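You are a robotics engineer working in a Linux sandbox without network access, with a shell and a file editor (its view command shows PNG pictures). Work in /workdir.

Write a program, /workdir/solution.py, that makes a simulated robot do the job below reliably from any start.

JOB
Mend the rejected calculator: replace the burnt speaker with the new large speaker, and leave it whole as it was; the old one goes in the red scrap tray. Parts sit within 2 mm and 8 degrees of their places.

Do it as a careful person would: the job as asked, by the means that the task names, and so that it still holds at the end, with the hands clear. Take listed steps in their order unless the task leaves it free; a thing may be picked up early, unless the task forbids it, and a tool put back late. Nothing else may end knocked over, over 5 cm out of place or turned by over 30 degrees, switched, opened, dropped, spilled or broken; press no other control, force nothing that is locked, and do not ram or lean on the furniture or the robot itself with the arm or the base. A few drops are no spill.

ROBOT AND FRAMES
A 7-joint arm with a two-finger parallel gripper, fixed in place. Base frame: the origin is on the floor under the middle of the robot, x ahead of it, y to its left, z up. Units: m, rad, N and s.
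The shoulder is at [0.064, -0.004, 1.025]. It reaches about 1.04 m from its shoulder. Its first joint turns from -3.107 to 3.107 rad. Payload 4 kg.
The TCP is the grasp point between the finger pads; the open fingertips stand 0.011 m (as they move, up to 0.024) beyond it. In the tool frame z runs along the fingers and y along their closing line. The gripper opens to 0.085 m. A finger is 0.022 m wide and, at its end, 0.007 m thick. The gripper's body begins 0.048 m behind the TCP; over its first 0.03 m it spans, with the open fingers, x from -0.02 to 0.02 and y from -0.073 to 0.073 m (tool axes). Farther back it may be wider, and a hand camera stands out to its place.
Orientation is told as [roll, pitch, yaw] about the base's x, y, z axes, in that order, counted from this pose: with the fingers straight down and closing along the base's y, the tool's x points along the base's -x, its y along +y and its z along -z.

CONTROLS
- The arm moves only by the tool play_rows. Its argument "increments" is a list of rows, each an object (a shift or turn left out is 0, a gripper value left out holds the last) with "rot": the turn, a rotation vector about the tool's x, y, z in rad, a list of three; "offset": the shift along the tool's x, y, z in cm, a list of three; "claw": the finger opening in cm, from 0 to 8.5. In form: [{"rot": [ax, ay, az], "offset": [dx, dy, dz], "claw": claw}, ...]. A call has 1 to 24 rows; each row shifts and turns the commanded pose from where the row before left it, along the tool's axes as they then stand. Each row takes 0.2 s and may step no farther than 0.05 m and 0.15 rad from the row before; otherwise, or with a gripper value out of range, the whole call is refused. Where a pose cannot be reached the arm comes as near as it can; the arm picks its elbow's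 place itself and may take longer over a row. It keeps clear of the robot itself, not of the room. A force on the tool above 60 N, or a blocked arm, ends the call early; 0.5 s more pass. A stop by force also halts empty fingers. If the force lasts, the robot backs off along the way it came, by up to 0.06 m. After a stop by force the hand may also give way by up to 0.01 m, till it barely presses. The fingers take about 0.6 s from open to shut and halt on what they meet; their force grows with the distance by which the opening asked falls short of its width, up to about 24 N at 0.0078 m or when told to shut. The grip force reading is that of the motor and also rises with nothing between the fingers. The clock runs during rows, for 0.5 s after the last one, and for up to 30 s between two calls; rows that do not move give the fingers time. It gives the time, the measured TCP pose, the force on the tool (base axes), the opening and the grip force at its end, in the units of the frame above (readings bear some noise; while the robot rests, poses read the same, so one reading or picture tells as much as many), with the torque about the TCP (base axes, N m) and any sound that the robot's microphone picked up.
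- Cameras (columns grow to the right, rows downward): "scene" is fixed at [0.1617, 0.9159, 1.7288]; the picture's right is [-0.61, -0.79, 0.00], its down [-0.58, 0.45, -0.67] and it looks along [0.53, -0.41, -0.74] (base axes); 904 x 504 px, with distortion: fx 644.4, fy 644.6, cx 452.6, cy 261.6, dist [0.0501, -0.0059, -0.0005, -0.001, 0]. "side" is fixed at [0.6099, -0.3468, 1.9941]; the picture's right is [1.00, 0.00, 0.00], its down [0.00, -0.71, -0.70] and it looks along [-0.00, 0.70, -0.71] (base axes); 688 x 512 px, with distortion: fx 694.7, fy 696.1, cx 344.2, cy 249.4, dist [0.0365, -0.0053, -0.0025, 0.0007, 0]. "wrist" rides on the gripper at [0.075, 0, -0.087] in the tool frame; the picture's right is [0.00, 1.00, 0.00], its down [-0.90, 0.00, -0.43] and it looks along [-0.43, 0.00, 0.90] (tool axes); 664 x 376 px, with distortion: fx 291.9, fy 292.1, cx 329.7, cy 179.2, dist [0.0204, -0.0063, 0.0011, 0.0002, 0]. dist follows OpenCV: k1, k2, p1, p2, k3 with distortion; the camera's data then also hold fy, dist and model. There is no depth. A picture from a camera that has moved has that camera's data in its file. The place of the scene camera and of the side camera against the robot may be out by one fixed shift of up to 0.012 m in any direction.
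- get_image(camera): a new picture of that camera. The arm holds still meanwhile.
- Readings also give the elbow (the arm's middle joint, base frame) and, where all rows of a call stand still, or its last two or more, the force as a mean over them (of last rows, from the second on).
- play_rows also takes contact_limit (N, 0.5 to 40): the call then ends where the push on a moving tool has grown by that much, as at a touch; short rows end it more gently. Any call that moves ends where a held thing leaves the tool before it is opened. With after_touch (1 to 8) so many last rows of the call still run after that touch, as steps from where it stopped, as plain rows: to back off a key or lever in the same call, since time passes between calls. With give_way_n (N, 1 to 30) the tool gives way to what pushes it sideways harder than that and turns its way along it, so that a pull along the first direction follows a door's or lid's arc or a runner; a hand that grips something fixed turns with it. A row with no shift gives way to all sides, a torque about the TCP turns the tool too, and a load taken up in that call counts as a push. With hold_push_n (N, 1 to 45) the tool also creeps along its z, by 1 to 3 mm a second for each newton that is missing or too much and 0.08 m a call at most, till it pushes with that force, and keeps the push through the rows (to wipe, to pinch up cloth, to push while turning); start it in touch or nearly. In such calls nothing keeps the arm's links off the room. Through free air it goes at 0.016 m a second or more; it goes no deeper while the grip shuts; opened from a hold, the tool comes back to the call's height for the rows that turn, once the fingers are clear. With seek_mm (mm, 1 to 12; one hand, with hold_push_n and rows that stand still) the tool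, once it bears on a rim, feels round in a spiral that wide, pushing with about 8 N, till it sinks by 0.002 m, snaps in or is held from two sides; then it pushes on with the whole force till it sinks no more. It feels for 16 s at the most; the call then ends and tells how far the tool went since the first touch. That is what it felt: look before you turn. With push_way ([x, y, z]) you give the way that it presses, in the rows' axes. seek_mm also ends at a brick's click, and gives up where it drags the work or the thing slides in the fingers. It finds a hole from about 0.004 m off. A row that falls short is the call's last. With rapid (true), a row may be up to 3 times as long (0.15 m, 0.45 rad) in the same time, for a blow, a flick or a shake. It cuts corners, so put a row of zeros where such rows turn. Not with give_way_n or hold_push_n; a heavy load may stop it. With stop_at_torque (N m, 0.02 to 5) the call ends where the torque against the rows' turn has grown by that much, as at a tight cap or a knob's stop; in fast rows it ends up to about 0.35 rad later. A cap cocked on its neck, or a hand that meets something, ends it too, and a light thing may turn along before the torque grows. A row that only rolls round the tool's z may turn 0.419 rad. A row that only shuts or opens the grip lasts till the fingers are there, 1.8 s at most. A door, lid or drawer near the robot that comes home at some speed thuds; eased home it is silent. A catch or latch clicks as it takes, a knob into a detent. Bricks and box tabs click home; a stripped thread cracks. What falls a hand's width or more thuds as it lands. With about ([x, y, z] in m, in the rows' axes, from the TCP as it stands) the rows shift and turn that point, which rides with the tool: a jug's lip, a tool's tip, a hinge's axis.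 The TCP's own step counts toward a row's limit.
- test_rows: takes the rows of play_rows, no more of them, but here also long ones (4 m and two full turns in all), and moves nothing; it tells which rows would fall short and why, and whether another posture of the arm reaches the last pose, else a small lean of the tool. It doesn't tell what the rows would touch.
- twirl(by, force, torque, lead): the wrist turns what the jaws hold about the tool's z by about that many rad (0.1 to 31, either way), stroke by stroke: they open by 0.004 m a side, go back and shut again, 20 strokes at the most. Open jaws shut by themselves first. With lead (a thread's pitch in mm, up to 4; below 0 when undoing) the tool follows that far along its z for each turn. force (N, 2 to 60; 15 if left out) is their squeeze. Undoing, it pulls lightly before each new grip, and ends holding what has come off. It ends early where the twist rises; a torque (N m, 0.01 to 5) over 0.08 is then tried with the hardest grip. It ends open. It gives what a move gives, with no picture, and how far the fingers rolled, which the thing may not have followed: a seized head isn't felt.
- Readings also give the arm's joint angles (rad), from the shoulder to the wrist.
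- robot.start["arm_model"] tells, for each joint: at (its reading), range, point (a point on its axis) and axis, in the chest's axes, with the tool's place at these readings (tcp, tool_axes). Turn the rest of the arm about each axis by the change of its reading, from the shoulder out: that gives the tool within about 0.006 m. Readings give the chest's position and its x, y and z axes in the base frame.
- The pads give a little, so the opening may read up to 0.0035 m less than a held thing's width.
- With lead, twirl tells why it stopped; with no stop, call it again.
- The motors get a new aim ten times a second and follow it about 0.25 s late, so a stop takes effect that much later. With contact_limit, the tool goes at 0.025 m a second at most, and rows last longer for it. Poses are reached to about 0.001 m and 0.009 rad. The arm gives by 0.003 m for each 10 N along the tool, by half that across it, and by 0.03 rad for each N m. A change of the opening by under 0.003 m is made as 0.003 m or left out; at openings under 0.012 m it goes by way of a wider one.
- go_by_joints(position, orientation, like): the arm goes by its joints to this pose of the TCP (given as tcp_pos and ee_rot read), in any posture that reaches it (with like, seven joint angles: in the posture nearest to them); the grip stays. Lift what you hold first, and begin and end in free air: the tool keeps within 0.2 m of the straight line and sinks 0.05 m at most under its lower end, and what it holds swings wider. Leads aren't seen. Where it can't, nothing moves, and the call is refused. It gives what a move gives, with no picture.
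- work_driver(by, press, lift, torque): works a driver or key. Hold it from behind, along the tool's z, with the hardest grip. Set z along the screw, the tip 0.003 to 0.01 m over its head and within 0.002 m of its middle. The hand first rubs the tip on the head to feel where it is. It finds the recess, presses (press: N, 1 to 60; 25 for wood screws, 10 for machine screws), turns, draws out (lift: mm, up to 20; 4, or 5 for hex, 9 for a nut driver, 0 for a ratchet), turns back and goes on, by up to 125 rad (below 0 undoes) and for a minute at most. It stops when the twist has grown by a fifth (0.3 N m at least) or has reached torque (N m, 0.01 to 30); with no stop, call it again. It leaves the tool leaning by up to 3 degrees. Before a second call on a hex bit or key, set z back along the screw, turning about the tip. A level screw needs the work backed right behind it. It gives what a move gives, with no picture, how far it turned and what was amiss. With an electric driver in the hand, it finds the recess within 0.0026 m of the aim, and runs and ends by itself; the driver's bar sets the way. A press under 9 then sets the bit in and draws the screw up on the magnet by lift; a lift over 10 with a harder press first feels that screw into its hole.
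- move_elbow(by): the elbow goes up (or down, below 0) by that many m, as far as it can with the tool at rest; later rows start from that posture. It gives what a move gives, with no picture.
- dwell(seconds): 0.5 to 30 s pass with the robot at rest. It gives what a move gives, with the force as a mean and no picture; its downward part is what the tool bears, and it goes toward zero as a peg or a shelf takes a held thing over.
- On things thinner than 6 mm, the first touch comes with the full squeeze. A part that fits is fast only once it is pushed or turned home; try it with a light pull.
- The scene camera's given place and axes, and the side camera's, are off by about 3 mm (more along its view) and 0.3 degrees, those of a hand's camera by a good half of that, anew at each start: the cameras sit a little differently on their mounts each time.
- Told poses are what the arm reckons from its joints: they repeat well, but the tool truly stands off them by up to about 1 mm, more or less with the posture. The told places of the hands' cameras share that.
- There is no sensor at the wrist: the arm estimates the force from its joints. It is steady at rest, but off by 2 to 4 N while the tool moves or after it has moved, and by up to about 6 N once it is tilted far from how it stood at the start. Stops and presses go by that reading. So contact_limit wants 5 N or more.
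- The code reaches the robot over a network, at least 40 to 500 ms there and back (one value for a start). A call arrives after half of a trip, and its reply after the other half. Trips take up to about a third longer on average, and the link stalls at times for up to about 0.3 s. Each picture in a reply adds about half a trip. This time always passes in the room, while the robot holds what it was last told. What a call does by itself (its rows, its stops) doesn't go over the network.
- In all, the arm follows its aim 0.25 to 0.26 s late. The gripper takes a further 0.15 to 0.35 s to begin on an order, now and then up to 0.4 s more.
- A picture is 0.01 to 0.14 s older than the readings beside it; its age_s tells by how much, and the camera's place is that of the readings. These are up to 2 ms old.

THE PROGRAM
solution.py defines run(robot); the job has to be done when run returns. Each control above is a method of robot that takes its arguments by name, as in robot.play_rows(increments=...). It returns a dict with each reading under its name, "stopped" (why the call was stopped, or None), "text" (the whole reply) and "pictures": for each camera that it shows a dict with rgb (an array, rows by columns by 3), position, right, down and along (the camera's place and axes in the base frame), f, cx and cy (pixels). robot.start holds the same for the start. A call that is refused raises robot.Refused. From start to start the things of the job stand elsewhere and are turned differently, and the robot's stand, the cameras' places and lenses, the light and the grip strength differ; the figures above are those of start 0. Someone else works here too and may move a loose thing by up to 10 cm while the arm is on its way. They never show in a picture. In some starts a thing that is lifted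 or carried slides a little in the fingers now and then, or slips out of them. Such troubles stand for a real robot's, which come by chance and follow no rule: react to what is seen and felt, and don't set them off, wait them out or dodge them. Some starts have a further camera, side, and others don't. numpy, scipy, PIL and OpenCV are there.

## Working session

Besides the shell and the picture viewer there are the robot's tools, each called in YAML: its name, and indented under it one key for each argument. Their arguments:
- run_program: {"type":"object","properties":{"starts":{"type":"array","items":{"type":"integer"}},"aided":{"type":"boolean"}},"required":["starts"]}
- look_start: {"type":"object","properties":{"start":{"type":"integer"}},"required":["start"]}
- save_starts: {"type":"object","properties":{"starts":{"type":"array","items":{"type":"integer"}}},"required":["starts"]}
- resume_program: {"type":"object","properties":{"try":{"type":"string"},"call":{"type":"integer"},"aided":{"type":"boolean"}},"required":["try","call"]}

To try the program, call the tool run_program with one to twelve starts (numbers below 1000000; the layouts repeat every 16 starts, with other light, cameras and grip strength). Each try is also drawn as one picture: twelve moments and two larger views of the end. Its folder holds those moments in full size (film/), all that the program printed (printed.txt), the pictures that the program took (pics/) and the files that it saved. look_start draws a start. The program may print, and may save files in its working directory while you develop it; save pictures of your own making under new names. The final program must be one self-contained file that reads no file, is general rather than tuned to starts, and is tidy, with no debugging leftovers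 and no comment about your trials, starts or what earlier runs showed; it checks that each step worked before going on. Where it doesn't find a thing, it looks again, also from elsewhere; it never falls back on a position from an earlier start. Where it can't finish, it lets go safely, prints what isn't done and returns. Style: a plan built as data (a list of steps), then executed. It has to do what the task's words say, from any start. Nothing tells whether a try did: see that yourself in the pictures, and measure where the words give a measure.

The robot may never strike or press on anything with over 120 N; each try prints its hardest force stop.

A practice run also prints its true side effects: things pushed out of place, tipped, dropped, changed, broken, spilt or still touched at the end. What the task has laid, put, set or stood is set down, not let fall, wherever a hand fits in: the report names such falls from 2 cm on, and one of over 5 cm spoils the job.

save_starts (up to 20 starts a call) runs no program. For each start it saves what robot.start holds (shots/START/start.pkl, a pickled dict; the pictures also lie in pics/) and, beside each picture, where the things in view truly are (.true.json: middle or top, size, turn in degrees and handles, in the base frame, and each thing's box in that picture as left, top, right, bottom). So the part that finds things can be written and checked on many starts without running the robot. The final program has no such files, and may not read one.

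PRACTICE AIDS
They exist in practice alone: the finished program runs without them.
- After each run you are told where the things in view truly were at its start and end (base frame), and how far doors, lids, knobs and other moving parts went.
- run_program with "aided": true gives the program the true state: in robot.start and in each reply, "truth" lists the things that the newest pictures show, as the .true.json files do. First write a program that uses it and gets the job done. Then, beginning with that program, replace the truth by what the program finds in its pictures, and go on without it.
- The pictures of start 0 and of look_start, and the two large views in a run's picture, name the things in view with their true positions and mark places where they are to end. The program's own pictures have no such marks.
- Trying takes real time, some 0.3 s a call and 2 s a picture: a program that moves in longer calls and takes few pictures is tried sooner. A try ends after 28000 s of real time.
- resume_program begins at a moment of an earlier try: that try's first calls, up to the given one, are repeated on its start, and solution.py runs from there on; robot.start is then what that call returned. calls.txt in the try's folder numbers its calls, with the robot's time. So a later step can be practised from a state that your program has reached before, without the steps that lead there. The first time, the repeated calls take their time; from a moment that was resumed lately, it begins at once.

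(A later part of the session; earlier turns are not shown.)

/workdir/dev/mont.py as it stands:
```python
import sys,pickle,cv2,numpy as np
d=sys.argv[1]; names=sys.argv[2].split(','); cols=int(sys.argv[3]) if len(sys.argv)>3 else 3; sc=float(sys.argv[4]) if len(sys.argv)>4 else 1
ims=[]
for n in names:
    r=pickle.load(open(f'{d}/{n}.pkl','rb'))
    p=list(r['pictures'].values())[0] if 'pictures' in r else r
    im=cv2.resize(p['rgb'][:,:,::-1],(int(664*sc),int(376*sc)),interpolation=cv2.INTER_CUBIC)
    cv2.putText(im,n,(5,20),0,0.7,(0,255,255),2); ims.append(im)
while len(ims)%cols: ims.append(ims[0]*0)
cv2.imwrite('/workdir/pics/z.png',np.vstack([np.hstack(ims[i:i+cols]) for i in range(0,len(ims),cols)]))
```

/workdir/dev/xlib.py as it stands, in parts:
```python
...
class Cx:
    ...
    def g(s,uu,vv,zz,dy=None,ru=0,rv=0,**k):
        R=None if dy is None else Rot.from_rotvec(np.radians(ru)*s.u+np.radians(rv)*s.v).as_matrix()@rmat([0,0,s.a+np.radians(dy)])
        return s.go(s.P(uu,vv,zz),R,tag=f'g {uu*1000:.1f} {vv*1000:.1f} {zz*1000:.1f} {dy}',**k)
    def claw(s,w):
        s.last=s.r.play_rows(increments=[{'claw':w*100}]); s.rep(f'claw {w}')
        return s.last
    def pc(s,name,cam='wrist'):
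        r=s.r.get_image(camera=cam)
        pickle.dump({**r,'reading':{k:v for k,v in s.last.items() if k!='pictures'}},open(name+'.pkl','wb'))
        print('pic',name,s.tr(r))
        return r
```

```bash
cd /workdir; cat runs/010*/printed.txt | sed 's/ C(0,0,765-800,y0,t0)//; s/M([^)]*) //' | grep -v "850.0\|830.0"; python3 dev/mont.py runs/010_start0 b,d,e,f,g,h,R1,R2,B1,B2,H1,H3 3 1
```

```text
pic a  N(124,-71,760-774,y-81,t0) O(0,0,820-835,y0,t0)
g 222.7 31.8 810.0 None     222.5   34.3  812.8 r(0.005,-0.003,0.001) F(0.4,-0.8,4.8) op 17.9 23.5     N(124,-71,760-774,y-81,t0) O(223,34,784-799,y0,t0)
g 222.7 31.8 780.0 None     222.5   32.6  792.7 r(0.000,-0.002,0.001) F(0.8,-1.1,2.4) op 17.9 23.4 stopped in row 5: the force on the tool     N(124,-71,760-774,y-81,t0) O(223,33,764-779,y0,t0)
claw 0.03                   222.6   32.5  792.7 r(0.000,-0.002,0.001) F(0.8,-1.2,1.7) op 29.7 0.1     N(124,-71,760-774,y-81,t0) O(223,33,764-778,y0,t0)
g 222.7 31.8 840.0 0        222.7   31.0  840.8 r(0.002,-0.002,0.001) F(1.3,-2.1,-2.1) op 29.7 0.0     N(124,-71,760-774,y-81,t0) O(223,33,764-778,y0,t0)
pic b  N(124,-71,760-774,y-81,t0) O(223,33,764-778,y0,t0)
g 124.5 -70.7 840.0 None    123.7  -71.3  840.1 r(0.000,-0.002,0.001) F(1.3,-1.0,1.7) op 29.7 0.0     N(124,-71,760-774,y-81,t0) O(223,33,764-778,y0,t0)
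pic c  N(124,-71,760-774,y-81,t0) O(223,33,764-778,y0,t0)
g 124.5 -70.7 810.0 None    124.0  -71.3  810.4 r(0.000,-0.002,0.001) F(0.4,0.3,0.1) op 29.7 0.0     N(124,-71,760-774,y-81,t0) O(223,33,764-778,y0,t0)
pic d  N(124,-71,760-774,y-81,t0) O(223,33,764-778,y0,t0)
g 124.5 -70.7 789.5 None    124.2  -70.9  789.4 r(-0.002,-0.000,0.001) F(1.6,-0.4,2.6) op 29.7 0.1     N(124,-71,760-774,y-81,t0) O(223,33,764-778,y0,t0)
claw 0                      124.2  -70.8  789.8 r(0.000,0.000,0.001) F(0.8,-0.6,1.6) op 17.6 24.2     N(124,-71,760-774,y-81,t0) O(223,33,764-778,y0,t0)
pic e  N(124,-71,760-775,y-81,t0) O(223,33,764-778,y0,t0)
g 0.0 0.0 810.0 None         -0.4   -0.1  810.3 r(0.000,0.000,0.002) F(1.1,-0.8,1.0) op 17.6 24.1     N(-1,-1,781-795,y-81,t0) O(223,33,764-778,y0,t0)
pic f  N(-1,-1,781-795,y-81,t0) O(223,33,764-778,y0,t0)
g 0.0 0.0 790.0 None         -0.4   -0.1  799.8 r(-0.002,-0.000,0.002) F(1.8,-0.6,2.0) op 17.6 24.1 stopped in row 7: the force on the tool     N(-1,-1,770-785,y-81,t0) O(223,33,764-778,y0,t0)
pic g  N(0,0,770-784,y-81,t0) O(223,33,764-778,y0,t0)
claw 0.03                    -0.4   -0.0  799.7 r(-0.002,-0.000,0.002) F(1.8,-0.4,1.5) op 29.7 0.0     N(-1,1,770-784,y-81,t0) O(223,33,764-778,y0,t0)
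pic h  N(-1,1,770-784,y-81,t0) O(223,33,764-778,y0,t0)
g -269.0 -16.0 801.5 None  -268.7  -14.8  801.4 r(0.005,0.004,-0.006) F(0.6,-0.9,0.5) op 37.5 0.0     R(-269,-16,760-770,y0,t0)
pic R0  R(-269,-16,760-770,y0,t0)
g -269.0 -16.0 786.5 None  -268.6  -15.1  787.3 r(0.005,0.004,-0.006) F(-0.4,-1.0,1.0) op 37.5 0.0     R(-269,-16,760-770,y0,t0)
claw 0                     -268.7  -15.0  787.2 r(0.005,0.002,-0.006) F(-0.2,-2.1,3.3) op 28.0 23.6     R(-269,-16,760-770,y0,t0)
g 0.0 0.0 815.5 None          0.7   -0.0  815.0 r(0.004,0.004,-0.006) F(2.5,-1.1,0.5) op 28.0 23.9     R(0,0,788-798,y0,t0)
pic R1  R(0,0,788-798,y0,t0)
g 0.0 0.0 795.5 None         -0.1    0.4  802.8 r(0.004,0.004,-0.006) F(0.1,-0.4,1.7) op 28.0 23.9 stopped in row 6: the force on the tool     R(-1,1,776-786,y0,t0)
pic R2  R(-1,1,776-786,y0,t0)
g 0.0 0.0 801.8 0             0.1   -0.0  802.8 r(-0.002,0.002,0.003) F(0.8,-0.1,4.0) op 28.0 24.4     R(0,0,776-786,y0,t0)
g 0.0 0.0 800.8 0             0.1    0.1  802.8 r(-0.002,0.002,0.003) F(0.8,-1.1,5.5) op 28.0 23.8     R(0,0,775-786,y0,t0)
g 0.0 0.0 799.8 0             0.0    0.3  802.7 r(-0.000,0.002,0.003) F(0.8,-1.6,6.8) op 28.0 23.1     R(0,0,775-786,y0,t0)
g 0.0 0.0 798.8 0             0.0    0.3  802.7 r(0.004,0.000,0.003) F(0.9,-0.4,7.2) op 28.0 23.8     R(0,0,776-786,y0,t0)
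g 0.0 0.0 797.8 0             0.0    0.3  802.6 r(0.004,0.002,0.003) F(0.9,-0.9,8.6) op 28.0 23.6     R(0,0,775-786,y0,t0)
g 0.0 0.0 796.8 0             0.0    0.3  802.6 r(0.004,0.002,0.003) F(1.0,-1.4,10.0) op 28.0 23.8     R(0,0,775-786,y0,t0)
g 0.0 0.0 795.8 0            -0.1    0.4  802.6 r(0.005,0.002,0.003) F(1.0,-1.8,11.3) op 28.0 24.2     R(-1,1,775-786,y0,t0)
g 0.0 0.0 794.8 0            -0.1    0.5  802.5 r(0.005,0.002,0.003) F(1.1,-2.4,12.6) op 28.0 23.9     R(-1,1,775-786,y0,t0)
g 0.0 0.0 793.8 0            -0.1    0.6  802.5 r(0.005,0.002,0.003) F(1.3,-3.3,14.1) op 28.0 23.6     R(-1,1,775-786,y0,t0)
g 0.0 0.0 792.8 0            -0.1    0.6  802.5 r(0.005,0.000,0.001) F(1.3,-3.9,15.5) op 28.0 24.0     R(-1,1,775-785,y0,t0)
g 0.0 0.0 791.8 0            -0.1    0.6  802.5 r(0.005,0.000,0.001) F(1.4,-4.5,16.9) op 28.0 24.0     R(-1,1,775-785,y0,t0)
g 0.0 0.0 802.8 0            -0.0   -0.3  802.7 r(-0.000,0.001,0.003) F(0.4,-0.7,4.9) op 28.0 23.8     R(0,0,776-786,y0,t0)
claw 0.038                   -0.0   -0.3  802.6 r(-0.000,0.001,0.003) F(0.4,-0.8,3.6) op 38.1 0.1     R(-1,-1,776-786,y0,t0)
g 0.0 0.0 840.0 None          0.5   -0.1  839.5 r(-0.000,0.001,0.003) F(2.7,-0.7,0.7) op 38.1 0.0     R(-0,-1,776-786,y0,t0)
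pic R3  R(-0,-1,776-786,y0,t0)
g -289.0 -70.0 802.5 None  -288.4  -71.6  802.3 r(-0.000,0.001,0.003) F(1.0,0.1,0.5) op 28.0 0.1     B(-289,-70,760-769,y0,t0)
pic B0  B(-289,-70,760-769,y0,t0)
g -289.0 -70.0 787.5 None  -288.6  -70.9  787.4 r(-0.000,0.001,0.003) F(0.9,0.1,0.6) op 28.0 0.1     B(-289,-70,760-769,y0,t0)
claw 0                     -288.6  -70.9  787.7 r(0.002,0.000,0.003) F(1.3,-0.0,1.0) op 16.0 23.7     B(-289,-71,760-770,y0,t1)
g 0.0 0.0 828.5 None          0.1   -0.8  827.9 r(-0.000,0.002,0.003) F(1.1,0.4,0.6) op 16.0 24.3     B(-1,-1,800-810,y0,t1)
pic B1  B(-1,-1,800-811,y0,t1)
g 0.0 0.0 808.5 None          0.6   -0.3  815.0 r(0.007,0.002,0.003) F(2.8,-1.1,2.8) op 16.0 23.0 stopped in row 7: the force on the tool     B(-1,-1,787-797,y0,t0)
pic B2  B(-1,-1,787-797,y0,t0)
g 0.0 0.0 814.0 0             0.4   -0.0  815.3 r(-0.004,-0.002,-0.005) F(2.3,-0.9,3.0) op 16.0 23.8     B(-1,-1,787-798,y0,t1) C(-1,-1,765-800,y0,t0)
g 0.0 0.0 813.0 0             0.4    0.1  815.2 r(-0.004,-0.002,-0.005) F(3.1,-1.7,4.4) op 16.0 23.8     B(-1,-1,787-798,y0,t1) C(-1,-1,765-800,y0,t0)
g 0.0 0.0 812.0 0             0.4    0.1  814.8 r(-0.002,0.000,-0.004) F(2.4,-2.5,5.4) op 16.0 23.9     B(-1,-1,787-797,y0,t1) C(-1,-1,765-800,y0,t0)
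g 0.0 0.0 811.0 0             0.3    0.1  814.7 r(-0.002,-0.002,-0.004) F(3.2,-3.5,6.8) op 16.0 24.0     B(-1,-1,787-797,y0,t1) C(-1,-1,765-800,y0,t0)
g 0.0 0.0 810.0 0             0.4    0.2  814.6 r(-0.001,0.000,-0.002) F(2.4,-4.2,8.4) op 16.0 23.8     B(-1,-1,787-797,y0,t1) C(-1,-1,765-800,y0,t0)
g 0.0 0.0 809.0 0             0.3    0.1  814.6 r(-0.005,0.000,-0.002) F(1.6,-4.7,10.2) op 16.0 24.2     B(-1,0,787-797,y0,t1) C(-1,-1,765-800,y0,t0)
g 0.0 0.0 808.0 0             0.3    0.3  814.5 r(-0.004,-0.000,0.000) F(2.5,-5.7,11.9) op 16.0 24.2     B(-1,1,787-797,y0,t1)
g 0.0 0.0 807.0 0             0.2    0.2  814.5 r(-0.002,-0.002,0.000) F(2.6,-4.2,12.0) op 16.0 23.8     B(-1,1,787-797,y0,t0)
g 0.0 0.0 806.0 0             0.3    0.3  814.4 r(-0.004,-0.002,0.000) F(3.1,-6.1,14.0) op 16.0 24.1     B(-1,1,787-797,y0,t0)
g 0.0 0.0 805.0 0             0.3    0.3  814.4 r(-0.002,-0.002,0.000) F(2.8,-4.7,14.3) op 16.0 23.5     B(-1,1,787-797,y0,t0)
g 0.0 0.0 804.0 0             0.2    0.4  814.4 r(-0.002,-0.002,0.000) F(2.9,-4.7,14.8) op 16.0 24.1     B(-1,1,787-797,y0,t0)
g 0.0 0.0 815.0 0             0.2   -0.2  814.9 r(-0.007,-0.004,-0.004) F(3.2,0.4,2.0) op 16.0 23.8     B(-1,-1,787-797,y0,t1)
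claw 0.028                   -0.2   -0.4  814.7 r(-0.007,-0.004,-0.004) F(1.1,0.6,1.3) op 28.0 0.0     B(-1,-1,787-797,y0,t0)
g 0.0 0.0 840.0 None         -0.2    0.4  839.2 r(-0.007,-0.004,-0.004) F(0.1,0.2,-0.5) op 28.0 0.0     B(-1,-1,787-797,y0,t0)
pic B3  B(-1,-1,787-797,y0,t0)
g -169.6 -30.0 804.5 None  -169.8  -30.2  803.3 r(-0.007,-0.002,-0.004) F(-0.6,0.2,2.5) op 31.1 0.0     H(-170,-30,760-776,y0,t0)
pic H0  H(-170,-30,760-776,y0,t0)
g -169.6 -30.0 789.5 None  -169.6  -30.6  788.6 r(-0.007,-0.002,-0.004) F(1.9,-1.8,2.6) op 31.1 0.0     H(-170,-30,760-776,y0,t0)
claw 0                     -169.6  -30.7  788.8 r(-0.007,-0.002,-0.004) F(1.8,-0.6,1.6) op 12.0 23.7     H(-170,-31,760-776,y0,t0)
g 0.0 0.0 840.5 None         -0.1    0.1  840.1 r(-0.007,-0.002,-0.004) F(2.2,0.6,-0.4) op 12.0 23.9     H(0,0,811-828,y0,t0)
pic H1  H(0,0,811-828,y0,t0)
g 0.0 0.0 820.5 None         -0.1    0.5  826.4 r(-0.005,-0.002,-0.004) F(2.0,-0.3,2.0) op 12.0 23.9 stopped in row 7: the force on the tool     H(0,0,797-814,y0,t0)
pic H2  H(0,0,797-814,y0,t0)
g 0.0 0.0 825.4 0             0.1   -0.4  825.9 r(-0.003,-0.002,0.005) F(1.8,1.3,3.5) op 12.0 23.6     H(-1,-1,797-813,y0,t0)
g 0.0 0.0 824.4 0             0.1   -0.4  825.9 r(-0.003,-0.002,0.005) F(1.8,0.5,5.6) op 12.0 23.5     H(-1,-1,797-813,y0,t0) C(-1,-1,765-800,y0,t0)
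g 0.0 0.0 823.4 0            -0.0   -0.3  825.9 r(-0.003,-0.002,0.005) F(1.9,0.1,6.9) op 12.0 24.1     H(-1,-1,797-813,y0,t0) C(-1,-1,765-800,y0,t0)
g 0.0 0.0 822.4 0             0.1   -0.2  825.9 r(-0.003,-0.002,0.007) F(2.0,-0.4,8.3) op 12.0 23.8     H(0,0,797-813,y0,t0)
g 0.0 0.0 821.4 0             0.0    0.0  825.8 r(-0.002,-0.002,0.007) F(2.0,-1.0,9.7) op 12.0 23.7     H(0,0,797-813,y0,t0)
g 0.0 0.0 820.4 0            -0.1    0.2  825.8 r(-0.002,-0.002,0.007) F(2.1,-1.3,11.0) op 12.0 23.9     H(0,0,797-813,y0,t0)
g 0.0 0.0 819.4 0            -0.1    0.2  825.8 r(-0.002,-0.002,0.005) F(1.9,-0.1,11.7) op 12.0 23.7     H(0,0,797-813,y0,t0)
g 0.0 0.0 818.4 0            -0.1    0.2  825.7 r(0.000,-0.002,0.005) F(2.0,-0.7,13.2) op 12.0 24.2     H(0,0,797-813,y0,t0)
g 0.0 0.0 817.4 0            -0.1    0.2  825.7 r(0.000,-0.002,0.003) F(2.1,-1.2,14.5) op 12.0 24.0     H(0,0,797-813,y0,t0)
g 0.0 0.0 816.4 0            -0.1    0.4  825.6 r(0.000,-0.002,0.003) F(2.1,-2.0,15.9) op 12.0 23.7     H(0,0,797-813,y0,t0)
g 0.0 0.0 815.4 0            -0.1    0.4  825.6 r(0.000,-0.002,0.003) F(2.2,-2.5,17.1) op 12.0 24.1     H(0,0,797-813,y0,t0)
g 0.0 0.0 826.4 0            -0.1   -0.5  825.9 r(-0.004,-0.002,0.005) F(1.0,0.8,1.3) op 12.0 23.6     H(-1,-1,797-813,y0,t0)
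claw 0.03                    -0.1   -0.8  825.9 r(-0.004,-0.002,0.005) F(0.6,0.6,0.4) op 30.0 0.0     H(-1,-1,797-813,y0,t0)
g 0.0 0.0 840.0 None         -0.3   -1.0  839.6 r(-0.004,-0.002,0.005) F(1.3,-0.5,0.2) op 30.0 0.1     H(-1,-1,797-813,y0,t0)
pic H3  H(-1,-1,797-813,y0,t0)
```

View /workdir/pics/z.png

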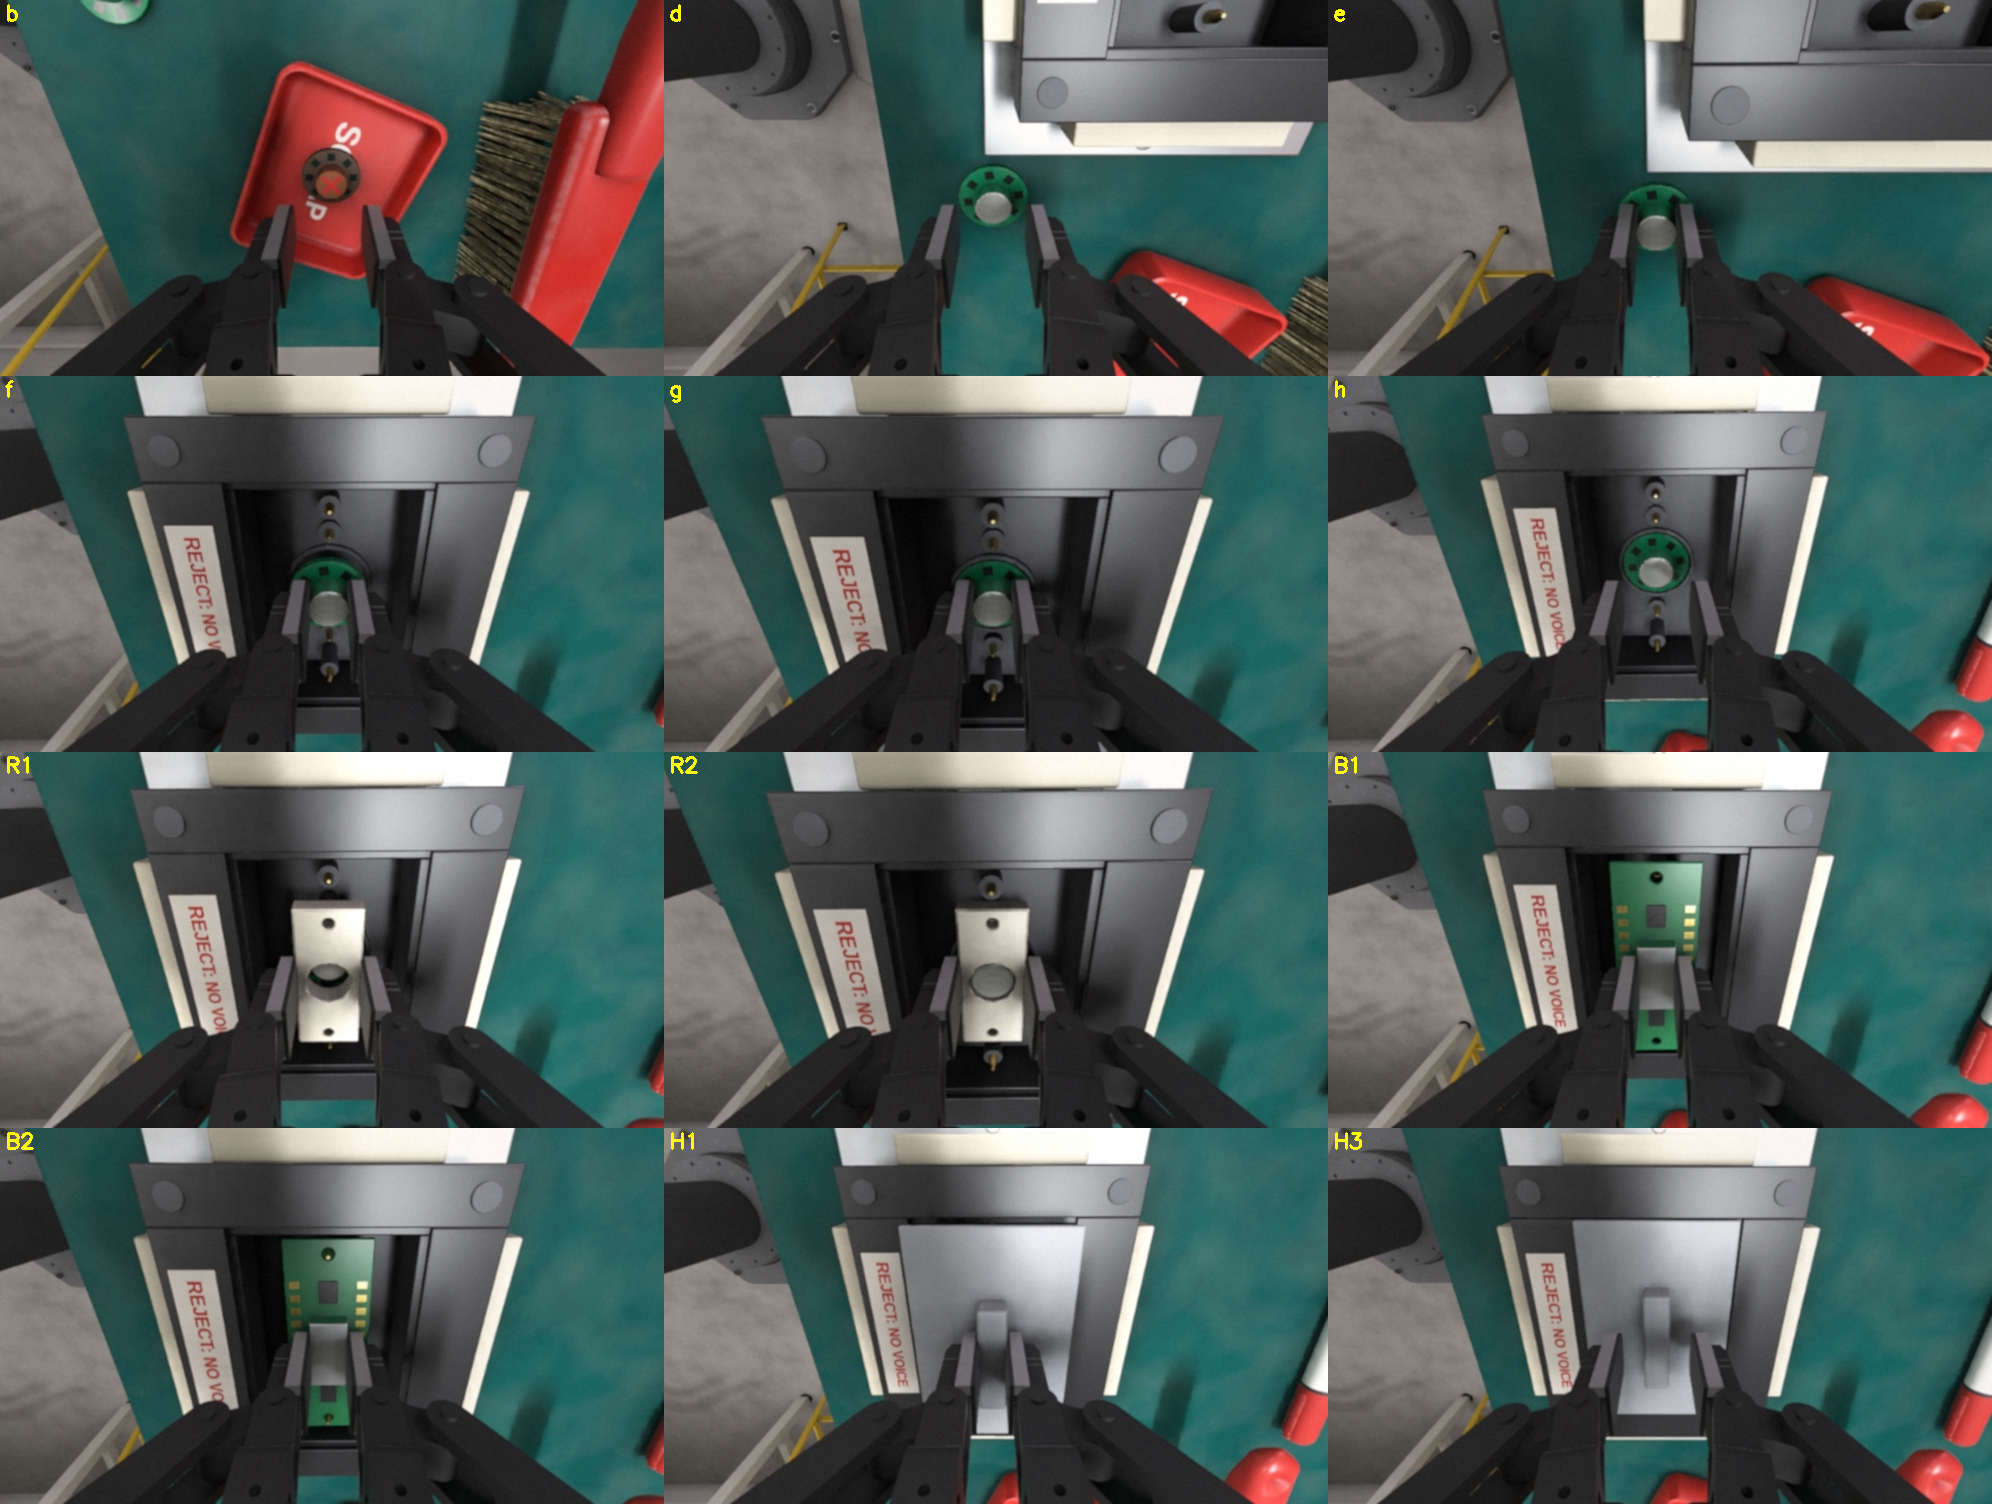

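```bash
cd /workdir; python3 - <<'EOF'
L=open('runs/010_start0/printed.txt').read().strip().split('\n')
for i,l in enumerate(L):
    if l.startswith('pic'): print(122+i,l[:8],end='; ')
EOF
tail -1 runs/010_start0/calls.txt
cat > dev/e9.py <<'EOF'
def run(robot):
    x=Cx(robot); x.watch='CR'
    def press(op):
        z=x.p[2]
        for k in range(8,34,2):
            L=x.g(0,0,z-0.001*k,dy=0,step=0.003)
            if 'heard' in L or L['contact_force'][2]>42: break
        x.g(0,0,z,dy=0,step=0.005); x.g(0,0,z+0.003,dy=0,step=0.002); x.g(0,0,z,dy=0,step=0.005);  x.claw(op); x.g(0,0,0.84)
    press(0.038); x.pc('R3')
    def back(n,pu,pv,zg,op,zs):
        x.watch='C'+n
        x.g(0,0,0.85); x.g(pu,pv,0.83,claw=op); x.g(pu,pv,zg+0.015,hold=1); x.pc(n+'0'); x.g(pu,pv,zg,step=0.01,hold=1); x.claw(0)
        x.g(pu,pv,0.83); x.g(-0.1,pv/2,0.85); x.g(0,0,0.85); x.g(0,0,zs+0.015,step=0.02,hold=2); x.pc(n+'1')
        x.g(0,0,zs-0.005,step=0.003,contact_limit=5); x.pc(n+'2')
        press(op); x.pc(n+'3')
    back('B',-0.289,-0.070,0.7875,0.028,0.8135)
    back('H',-0.1696,-0.030,0.7895,0.03,0.8255)
EOF
cat dev/xlib.py dev/e9.py > solution.py
```

```text
123 pic a  N; 129 pic b  N; 131 pic c  N; 133 pic d  N; 136 pic e  N; 140 pic f  N; 142 pic g  N; 145 pic h  N; 149 pic R0  ; 156 pic R1  ; 158 pic R2  ; 173 pic R3  ; 177 pic B0  ; 184 pic B1  ; 186 pic B2  ; 201 pic B3  ; 205 pic H0  ; 212 pic H1  ; 214 pic H2  ; 229 pic H3  ; 229 227.8 s get_image
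```

resume_program:
  try: "010_start0"
  call: 158
  aided: true

```text
start 0: the program ran to its end; ended at 220 s after 56 calls; force stops 0; side effects: none; picture: runs/011_start0/film.png
truly, at the start (base frame, m): large speaker middle [0.501, 0.382, 0.767], turned -126.0 degrees; service hatch middle [0.463, 0.52, 0.804], turned -45.0 degrees; red scrap tray top [0.643, 0.385, 0.764], turned -67.0 degrees; rejected calculator middle [0.463, 0.52, 0.783], turned -45.0 degrees; scrap tray middle [0.643, 0.385, 0.772], turned -67.0 degrees
truly, at the end (base frame, m): large speaker middle [0.462, 0.521, 0.777], turned -126.0 degrees; speaker retainer middle [0.463, 0.52, 0.779], turned -45.0 degrees; voice board middle [0.463, 0.52, 0.791], turned -45.0 degrees; service hatch middle [0.463, 0.52, 0.804], turned -45.0 degrees; burnt speaker middle [0.644, 0.385, 0.771], turned -45.0 degrees; red scrap tray top [0.643, 0.385, 0.764], turned -67.0 degrees; rejected calculator middle [0.463, 0.52, 0.783], turned -45.0 degrees; marker pen middle [0.643, 0.644, 0.769], turned -39.0 degrees; scrap tray middle [0.643, 0.385, 0.772], turned -67.0 degrees; hand brush middle [0.7, 0.488, 0.799], turned -42.0 degrees; cross screwdriver middle [0.693, 0.693, 0.775], turned -49.0 degrees; pliers middle [0.745, 0.743, 0.768], turned -37.0 degrees; top drawer unit drawer middle [0.546, 0.631, 0.503], slid to 0.0 (shut 0.0, open 0.455); desk fan speed dial middle [0.473, 0.908, 0.807], turned to 0.0 degrees (shut 0.0, open 120.0); desk fan middle [0.542, 0.92, 0.959], turned -80.0 degrees; masking tape middle [0.891, 0.566, 0.772], turned -45.0 degrees
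truly, parts that move: top drawer unit drawer slides from 0 (shut) to 455 (open) mm: 0 at the start, 0 to 0 on the way, 0 at the end; desk fan speed dial turns from 0 (shut) to 120 (open) degrees: 0 at the start, 0 to 0 on the way, 0 at the end; desk fan vanes turns from 0 (shut) to 180 (open) degrees: 0 at the start, 0 to 0 on the way, 0 at the end
830.0 None  -169.2  -30.2  828.9 r(-0.005,-0.000,0.000) F(1.4,-1.0,-0.2) M(0.03,0.28,-0.19) op 12.0 23.8     H(-169,-30,800-816,y0,t0) C(0,0,765-800,y0,t0)
g -100.0 -15.0 850.0 None  -100.2  -15.1  850.3 r(-0.003,-0.000,0.000) F(1.8,-0.9,0.3) M(0.10,0.35,-0.08) op 12.0 23.4     H(-100,-16,821-837,y0,t0) C(0,0,765-800,y0,t0)
g 0.0 0.0 850.0 None         -0.7   -0.1  849.2 r(-0.005,-0.000,0.000) F(0.1,0.8,1.2) M(-0.12,0.11,-0.06) op 12.0 23.9     H(-1,0,820-836,y0,t0) C(0,0,765-800,y0,t0)
g 0.0 0.0 840.5 None         -0.0   -0.1  840.2 r(-0.005,-0.000,0.000) F(0.1,-1.2,1.4) M(0.13,0.12,0.02) op 12.0 24.0     H(0,0,811-827,y0,t0) C(0,0,765-800,y0,t0)
pic H1  H(0,0,811-827,y0,t0) C(0,0,765-800,y0,t0)
g 0.0 0.0 820.5 None          0.3   -0.1  826.4 r(-0.005,-0.000,0.001) F(1.5,0.2,1.3) M(-0.23,0.18,-0.02) op 12.0 23.9 stopped in row 7: the force on the tool     H(0,0,797-813,y0,t0) C(0,0,765-800,y0,t0)
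pic H2  H(0,0,797-813,y0,t0) C(0,0,765-800,y0,t0)
g 0.0 0.0 818.4 0             0.2    0.4  826.2 r(0.005,0.000,0.001) F(1.1,-3.9,11.2) M(-0.39,-0.02,-0.04) op 12.0 23.3     H(0,0,797-813,y0,t0) C(0,0,765-800,y0,t0)
g 0.0 0.0 816.4 0             0.2    0.5  826.2 r(0.005,0.000,0.001) F(1.1,-5.1,13.9) M(-0.42,-0.04,-0.04) op 12.0 24.3     H(-1,1,797-813,y0,t0) C(0,0,765-800,y0,t0)
g 0.0 0.0 814.4 0             0.2    0.9  826.1 r(0.007,0.000,0.002) F(1.3,-6.5,16.7) M(-0.38,-0.06,-0.05) op 12.0 23.7     H(-1,1,797-813,y0,t0) C(0,0,765-800,y0,t0)
g 0.0 0.0 812.4 0             0.2    0.4  824.8 r(0.009,0.000,0.002) F(0.8,-6.7,17.2) M(-0.33,-0.16,-0.05) op 12.0 23.9   snap  H(0,0,796-812,y0,t0) C(0,0,765-800,y0,t0)
g 0.0 0.0 826.4 0             0.2    0.4  824.9 r(0.007,0.000,0.002) F(-0.1,0.3,-2.0) M(-0.04,-0.13,-0.04) op 12.0 24.1     H(0,0,796-812,y0,t0) C(0,0,765-800,y0,t0)
g 0.0 0.0 829.4 0            -0.1   -0.0  828.3 r(0.004,0.002,0.001) F(1.3,1.2,-3.4) M(-0.21,0.03,-0.14) op 12.0 23.6     H(0,0,799-815,y0,t0) C(0,0,768-804,y0,t0)
g 0.0 0.0 826.4 0             0.1    0.2  825.1 r(0.005,0.000,0.001) F(0.0,0.1,-1.6) M(-0.08,-0.08,-0.11) op 12.0 24.4     H(0,0,796-812,y0,t0) C(0,0,765-801,y0,t0)
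claw 0.03                    -0.1    0.4  826.7 r(0.005,0.002,0.001) F(2.8,-1.3,2.2) M(0.09,0.35,-0.17) op 30.0 0.1     H(0,0,796-812,y0,t0) C(0,0,765-800,y0,t0)
g 0.0 0.0 840.0 None          0.1   -0.5  838.9 r(0.004,0.002,0.001) F(1.8,-0.5,0.9) M(0.00,0.24,-0.07) op 30.0 0.0     H(0,0,796-812,y0,t0) C(0,0,765-800,y0,t0)
pic H3  H(0,0,796-812,y0,t0) C(0,0,765-800,y0,t0)
```

```bash
cd /workdir; cat runs/011*/printed.txt | sed 's/ C(0,0,765-800,y0,t0)//; s/M([^)]*) //' | grep -v "850.0\|830.0"
```

```text
g 0.0 0.0 794.8 0            -0.1    0.6  802.6 r(0.004,0.001,0.003) F(1.4,-3.1,11.2) op 28.0 24.2     R(-1,1,775-786,y0,t0)
g 0.0 0.0 792.8 0             0.0    0.7  802.5 r(0.004,0.000,0.001) F(1.6,-4.7,14.1) op 28.0 23.8     R(-1,1,775-786,y0,t0)
g 0.0 0.0 790.8 0             0.0    0.7  802.4 r(0.004,0.002,0.001) F(1.8,-5.9,16.7) op 28.0 23.8     R(-1,1,775-785,y0,t0)
g 0.0 0.0 788.8 0             0.0    0.4  801.5 r(0.004,0.000,0.001) F(2.0,-7.2,20.9) op 28.0 23.6   snap  R(0,0,774-784,y0,t0)
g 0.0 0.0 802.8 0             0.1    0.4  801.7 r(0.000,0.000,0.003) F(1.9,-0.6,1.1) op 28.0 23.3     R(0,0,775-785,y0,t0) C(0,0,765-801,y0,t0)
g 0.0 0.0 805.8 0             0.4   -0.1  804.7 r(-0.003,0.002,0.003) F(0.8,-0.8,-3.3) op 28.0 23.7     R(0,0,778-788,y0,t0) C(0,0,768-804,y0,t0)
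g 0.0 0.0 802.8 0             0.0    0.0  801.8 r(-0.003,0.002,0.005) F(1.5,-0.2,-3.0) op 28.0 24.1     R(0,0,775-785,y0,t0) C(0,0,765-801,y0,t0)
claw 0.038                    0.0    0.1  803.2 r(-0.002,0.002,0.005) F(-0.8,-0.5,-0.9) op 38.1 0.1     R(0,0,774-784,y0,t0)
g 0.0 0.0 840.0 None          0.1   -0.2  840.1 r(-0.003,0.002,0.003) F(1.4,-0.4,-0.1) op 38.1 0.1     R(0,0,774-784,y0,t0)
pic R3  R(0,0,774-784,y0,t0)
g -289.0 -70.0 802.5 None  -288.5  -70.9  803.0 r(-0.002,0.002,0.005) F(1.6,-1.2,1.2) op 28.0 0.2     B(-289,-70,760-769,y0,t0)
pic B0  B(-289,-70,760-769,y0,t0)
g -289.0 -70.0 787.5 None  -289.1  -71.1  787.6 r(-0.003,0.002,0.005) F(0.4,0.4,1.4) op 28.0 0.1     B(-289,-70,760-769,y0,t0)
claw 0                     -289.1  -71.0  787.9 r(-0.002,-0.000,0.005) F(0.6,1.1,1.5) op 16.0 23.6     B(-289,-71,760-770,y0,t0)
g 0.0 0.0 828.5 None          0.4   -0.6  828.8 r(-0.003,0.002,0.005) F(0.1,-1.7,0.5) op 16.0 23.3     B(-1,-1,801-811,y0,t1)
pic B1  B(-1,-1,801-811,y0,t1)
g 0.0 0.0 808.5 None          0.3   -0.0  815.3 r(0.002,0.000,0.003) F(1.1,-0.1,1.4) op 16.0 23.7 stopped in row 7: the force on the tool     B(0,0,787-797,y0,t0)
pic B2  B(0,0,787-797,y0,t0)
g 0.0 0.0 807.3 0             0.1    0.8  814.7 r(0.001,-0.002,0.002) F(2.5,-5.2,12.4) op 16.0 23.9     B(-1,1,787-797,y0,t0)
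g 0.0 0.0 805.3 0             0.2    0.8  814.7 r(0.001,-0.002,0.002) F(2.5,-4.9,14.5) op 16.0 23.6     B(-1,1,787-797,y0,t0)
g 0.0 0.0 803.3 0             0.1    0.8  814.6 r(0.001,-0.002,0.002) F(2.6,-6.0,17.0) op 16.0 23.7     B(-1,1,787-797,y0,t0)
g 0.0 0.0 801.3 0             0.4    0.4  813.6 r(0.001,-0.002,0.002) F(2.8,-6.9,17.9) op 16.0 23.0   snap  B(0,0,786-796,y0,t0)
g 0.0 0.0 815.3 0             0.3   -0.3  813.9 r(0.000,-0.002,0.002) F(1.6,1.4,0.7) op 16.0 23.9     B(-1,-1,786-796,y0,t0) C(-1,-1,765-800,y0,t0)
g 0.0 0.0 818.3 0             0.3   -0.1  816.3 r(-0.005,-0.003,0.001) F(1.6,0.5,-1.3) op 16.0 24.1     B(-1,-1,789-798,y0,t0) C(-1,-1,767-803,y0,t0)
g 0.0 0.0 815.3 0             0.1   -0.1  814.2 r(-0.005,-0.002,0.001) F(2.1,-0.8,-2.0) op 16.0 23.7     B(-1,-1,786-796,y0,t0) C(-1,-1,765-801,y0,t0)
claw 0.028                    0.4    0.2  815.6 r(-0.005,-0.002,0.001) F(2.3,-1.2,-0.7) op 28.0 0.1     B(0,0,786-796,y0,t0)
g 0.0 0.0 840.0 None          0.2   -0.4  838.9 r(-0.005,-0.002,0.001) F(0.9,-0.4,-1.0) op 28.0 0.1     B(0,0,786-796,y0,t0)
pic B3  B(0,0,786-796,y0,t0)
g -169.6 -30.0 804.5 None  -169.1  -30.7  803.6 r(-0.005,-0.000,0.000) F(1.8,-0.3,0.2) op 31.1 0.1     H(-170,-30,760-776,y0,t0)
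pic H0  H(-170,-30,760-776,y0,t0)
g -169.6 -30.0 789.5 None  -169.5  -29.9  789.0 r(-0.003,-0.000,0.000) F(1.8,-0.1,3.2) op 31.1 0.0     H(-170,-30,760-776,y0,t0)
claw 0                     -169.5  -29.9  789.2 r(-0.005,-0.000,0.000) F(1.8,-0.0,3.0) op 12.0 23.8     H(-170,-30,760-776,y0,t0)
g 0.0 0.0 840.5 None         -0.0   -0.1  840.2 r(-0.005,-0.000,0.000) F(0.1,-1.2,1.4) op 12.0 24.0     H(0,0,811-827,y0,t0)
pic H1  H(0,0,811-827,y0,t0)
g 0.0 0.0 820.5 None          0.3   -0.1  826.4 r(-0.005,-0.000,0.001) F(1.5,0.2,1.3) op 12.0 23.9 stopped in row 7: the force on the tool     H(0,0,797-813,y0,t0)
pic H2  H(0,0,797-813,y0,t0)
g 0.0 0.0 818.4 0             0.2    0.4  826.2 r(0.005,0.000,0.001) F(1.1,-3.9,11.2) op 12.0 23.3     H(0,0,797-813,y0,t0)
g 0.0 0.0 816.4 0             0.2    0.5  826.2 r(0.005,0.000,0.001) F(1.1,-5.1,13.9) op 12.0 24.3     H(-1,1,797-813,y0,t0)
g 0.0 0.0 814.4 0             0.2    0.9  826.1 r(0.007,0.000,0.002) F(1.3,-6.5,16.7) op 12.0 23.7     H(-1,1,797-813,y0,t0)
g 0.0 0.0 812.4 0             0.2    0.4  824.8 r(0.009,0.000,0.002) F(0.8,-6.7,17.2) op 12.0 23.9   snap  H(0,0,796-812,y0,t0)
g 0.0 0.0 826.4 0             0.2    0.4  824.9 r(0.007,0.000,0.002) F(-0.1,0.3,-2.0) op 12.0 24.1     H(0,0,796-812,y0,t0)
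g 0.0 0.0 829.4 0            -0.1   -0.0  828.3 r(0.004,0.002,0.001) F(1.3,1.2,-3.4) op 12.0 23.6     H(0,0,799-815,y0,t0) C(0,0,768-804,y0,t0)
g 0.0 0.0 826.4 0             0.1    0.2  825.1 r(0.005,0.000,0.001) F(0.0,0.1,-1.6) op 12.0 24.4     H(0,0,796-812,y0,t0) C(0,0,765-801,y0,t0)
claw 0.03                    -0.1    0.4  826.7 r(0.005,0.002,0.001) F(2.8,-1.3,2.2) op 30.0 0.1     H(0,0,796-812,y0,t0)
g 0.0 0.0 840.0 None          0.1   -0.5  838.9 r(0.004,0.002,0.001) F(1.8,-0.5,0.9) op 30.0 0.0     H(0,0,796-812,y0,t0)
pic H3  H(0,0,796-812,y0,t0)
```

```bash
cd /workdir; cat > dev/geo.py <<'EOF'
import numpy as np, cv2, pickle, json
def project(p,X):
    d=np.asarray(X,float)-p['position']
    z=d@p['along']; x=d@p['right']/z; y=d@p['down']/z
    k1,k2,p1,p2,k3=p.get('dist',[0]*5); r2=x*x+y*y; g=1+r2*(k1+r2*(k2+r2*k3))
    xd=x*g+2*p1*x*y+p2*(r2+2*x*x); yd=y*g+p1*(r2+2*y*y)+2*p2*x*y
    uv=np.stack([p['f']*xd+p['cx'],p.get('fy',p['f'])*yd+p['cy']],-1)
    uv[(z<0.02)|(r2>3)]=-1000
    return uv
def rect(p,c,yaw,z,ur,vr,res):
    U,V=np.meshgrid(np.arange(ur[0],ur[1],res),np.arange(vr[1],vr[0],-res))
    ca,sa=np.cos(yaw),np.sin(yaw)
    X=np.stack([c[0]+ca*U-sa*V,c[1]+sa*U+ca*V,np.full_like(U,z)],-1)
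    uv=project(p,X).astype(np.float32)
    return cv2.remap(np.ascontiguousarray(p['rgb'][:,:,::-1]),uv[...,0],uv[...,1],cv2.INTER_CUBIC),X
def truth(i):
    seen={}
    for c in ('scene','wrist','side'):
        try:
            for th in json.load(open(f'/workdir/shots/{i}/pics/000_{c}.true.json'))['things']: seen[th['name']]=th
        except FileNotFoundError: pass
    return seen
EOF
python3 - <<'EOF'
import sys; sys.path.insert(0,'dev')
from geo import *
ims=[]
for i in range(16):
    s=pickle.load(open(f'shots/{i}/start.pkl','rb')); T=truth(i)
    c=T['service hatch']['centre']
    cam='side' if i in(0,4,9,11) else 'scene'
    im,X=rect(s['pictures'][cam],c,np.radians(-45),0.76,(-0.5,0.5),(-0.2,0.4),0.002)
    r=np.hypot(X[...,0]-0.06,X[...,1]); im[abs(r-0.715)<0.001]=(0,255,255)
    cv2.putText(im,str(i),(5,20),0,0.7,(0,255,255),2); ims.append(im)
cv2.imwrite('pics/z.png',np.vstack([np.hstack(ims[i:i+4]) for i in range(0,16,4)]))
EOF
```

```text
(no output)
```

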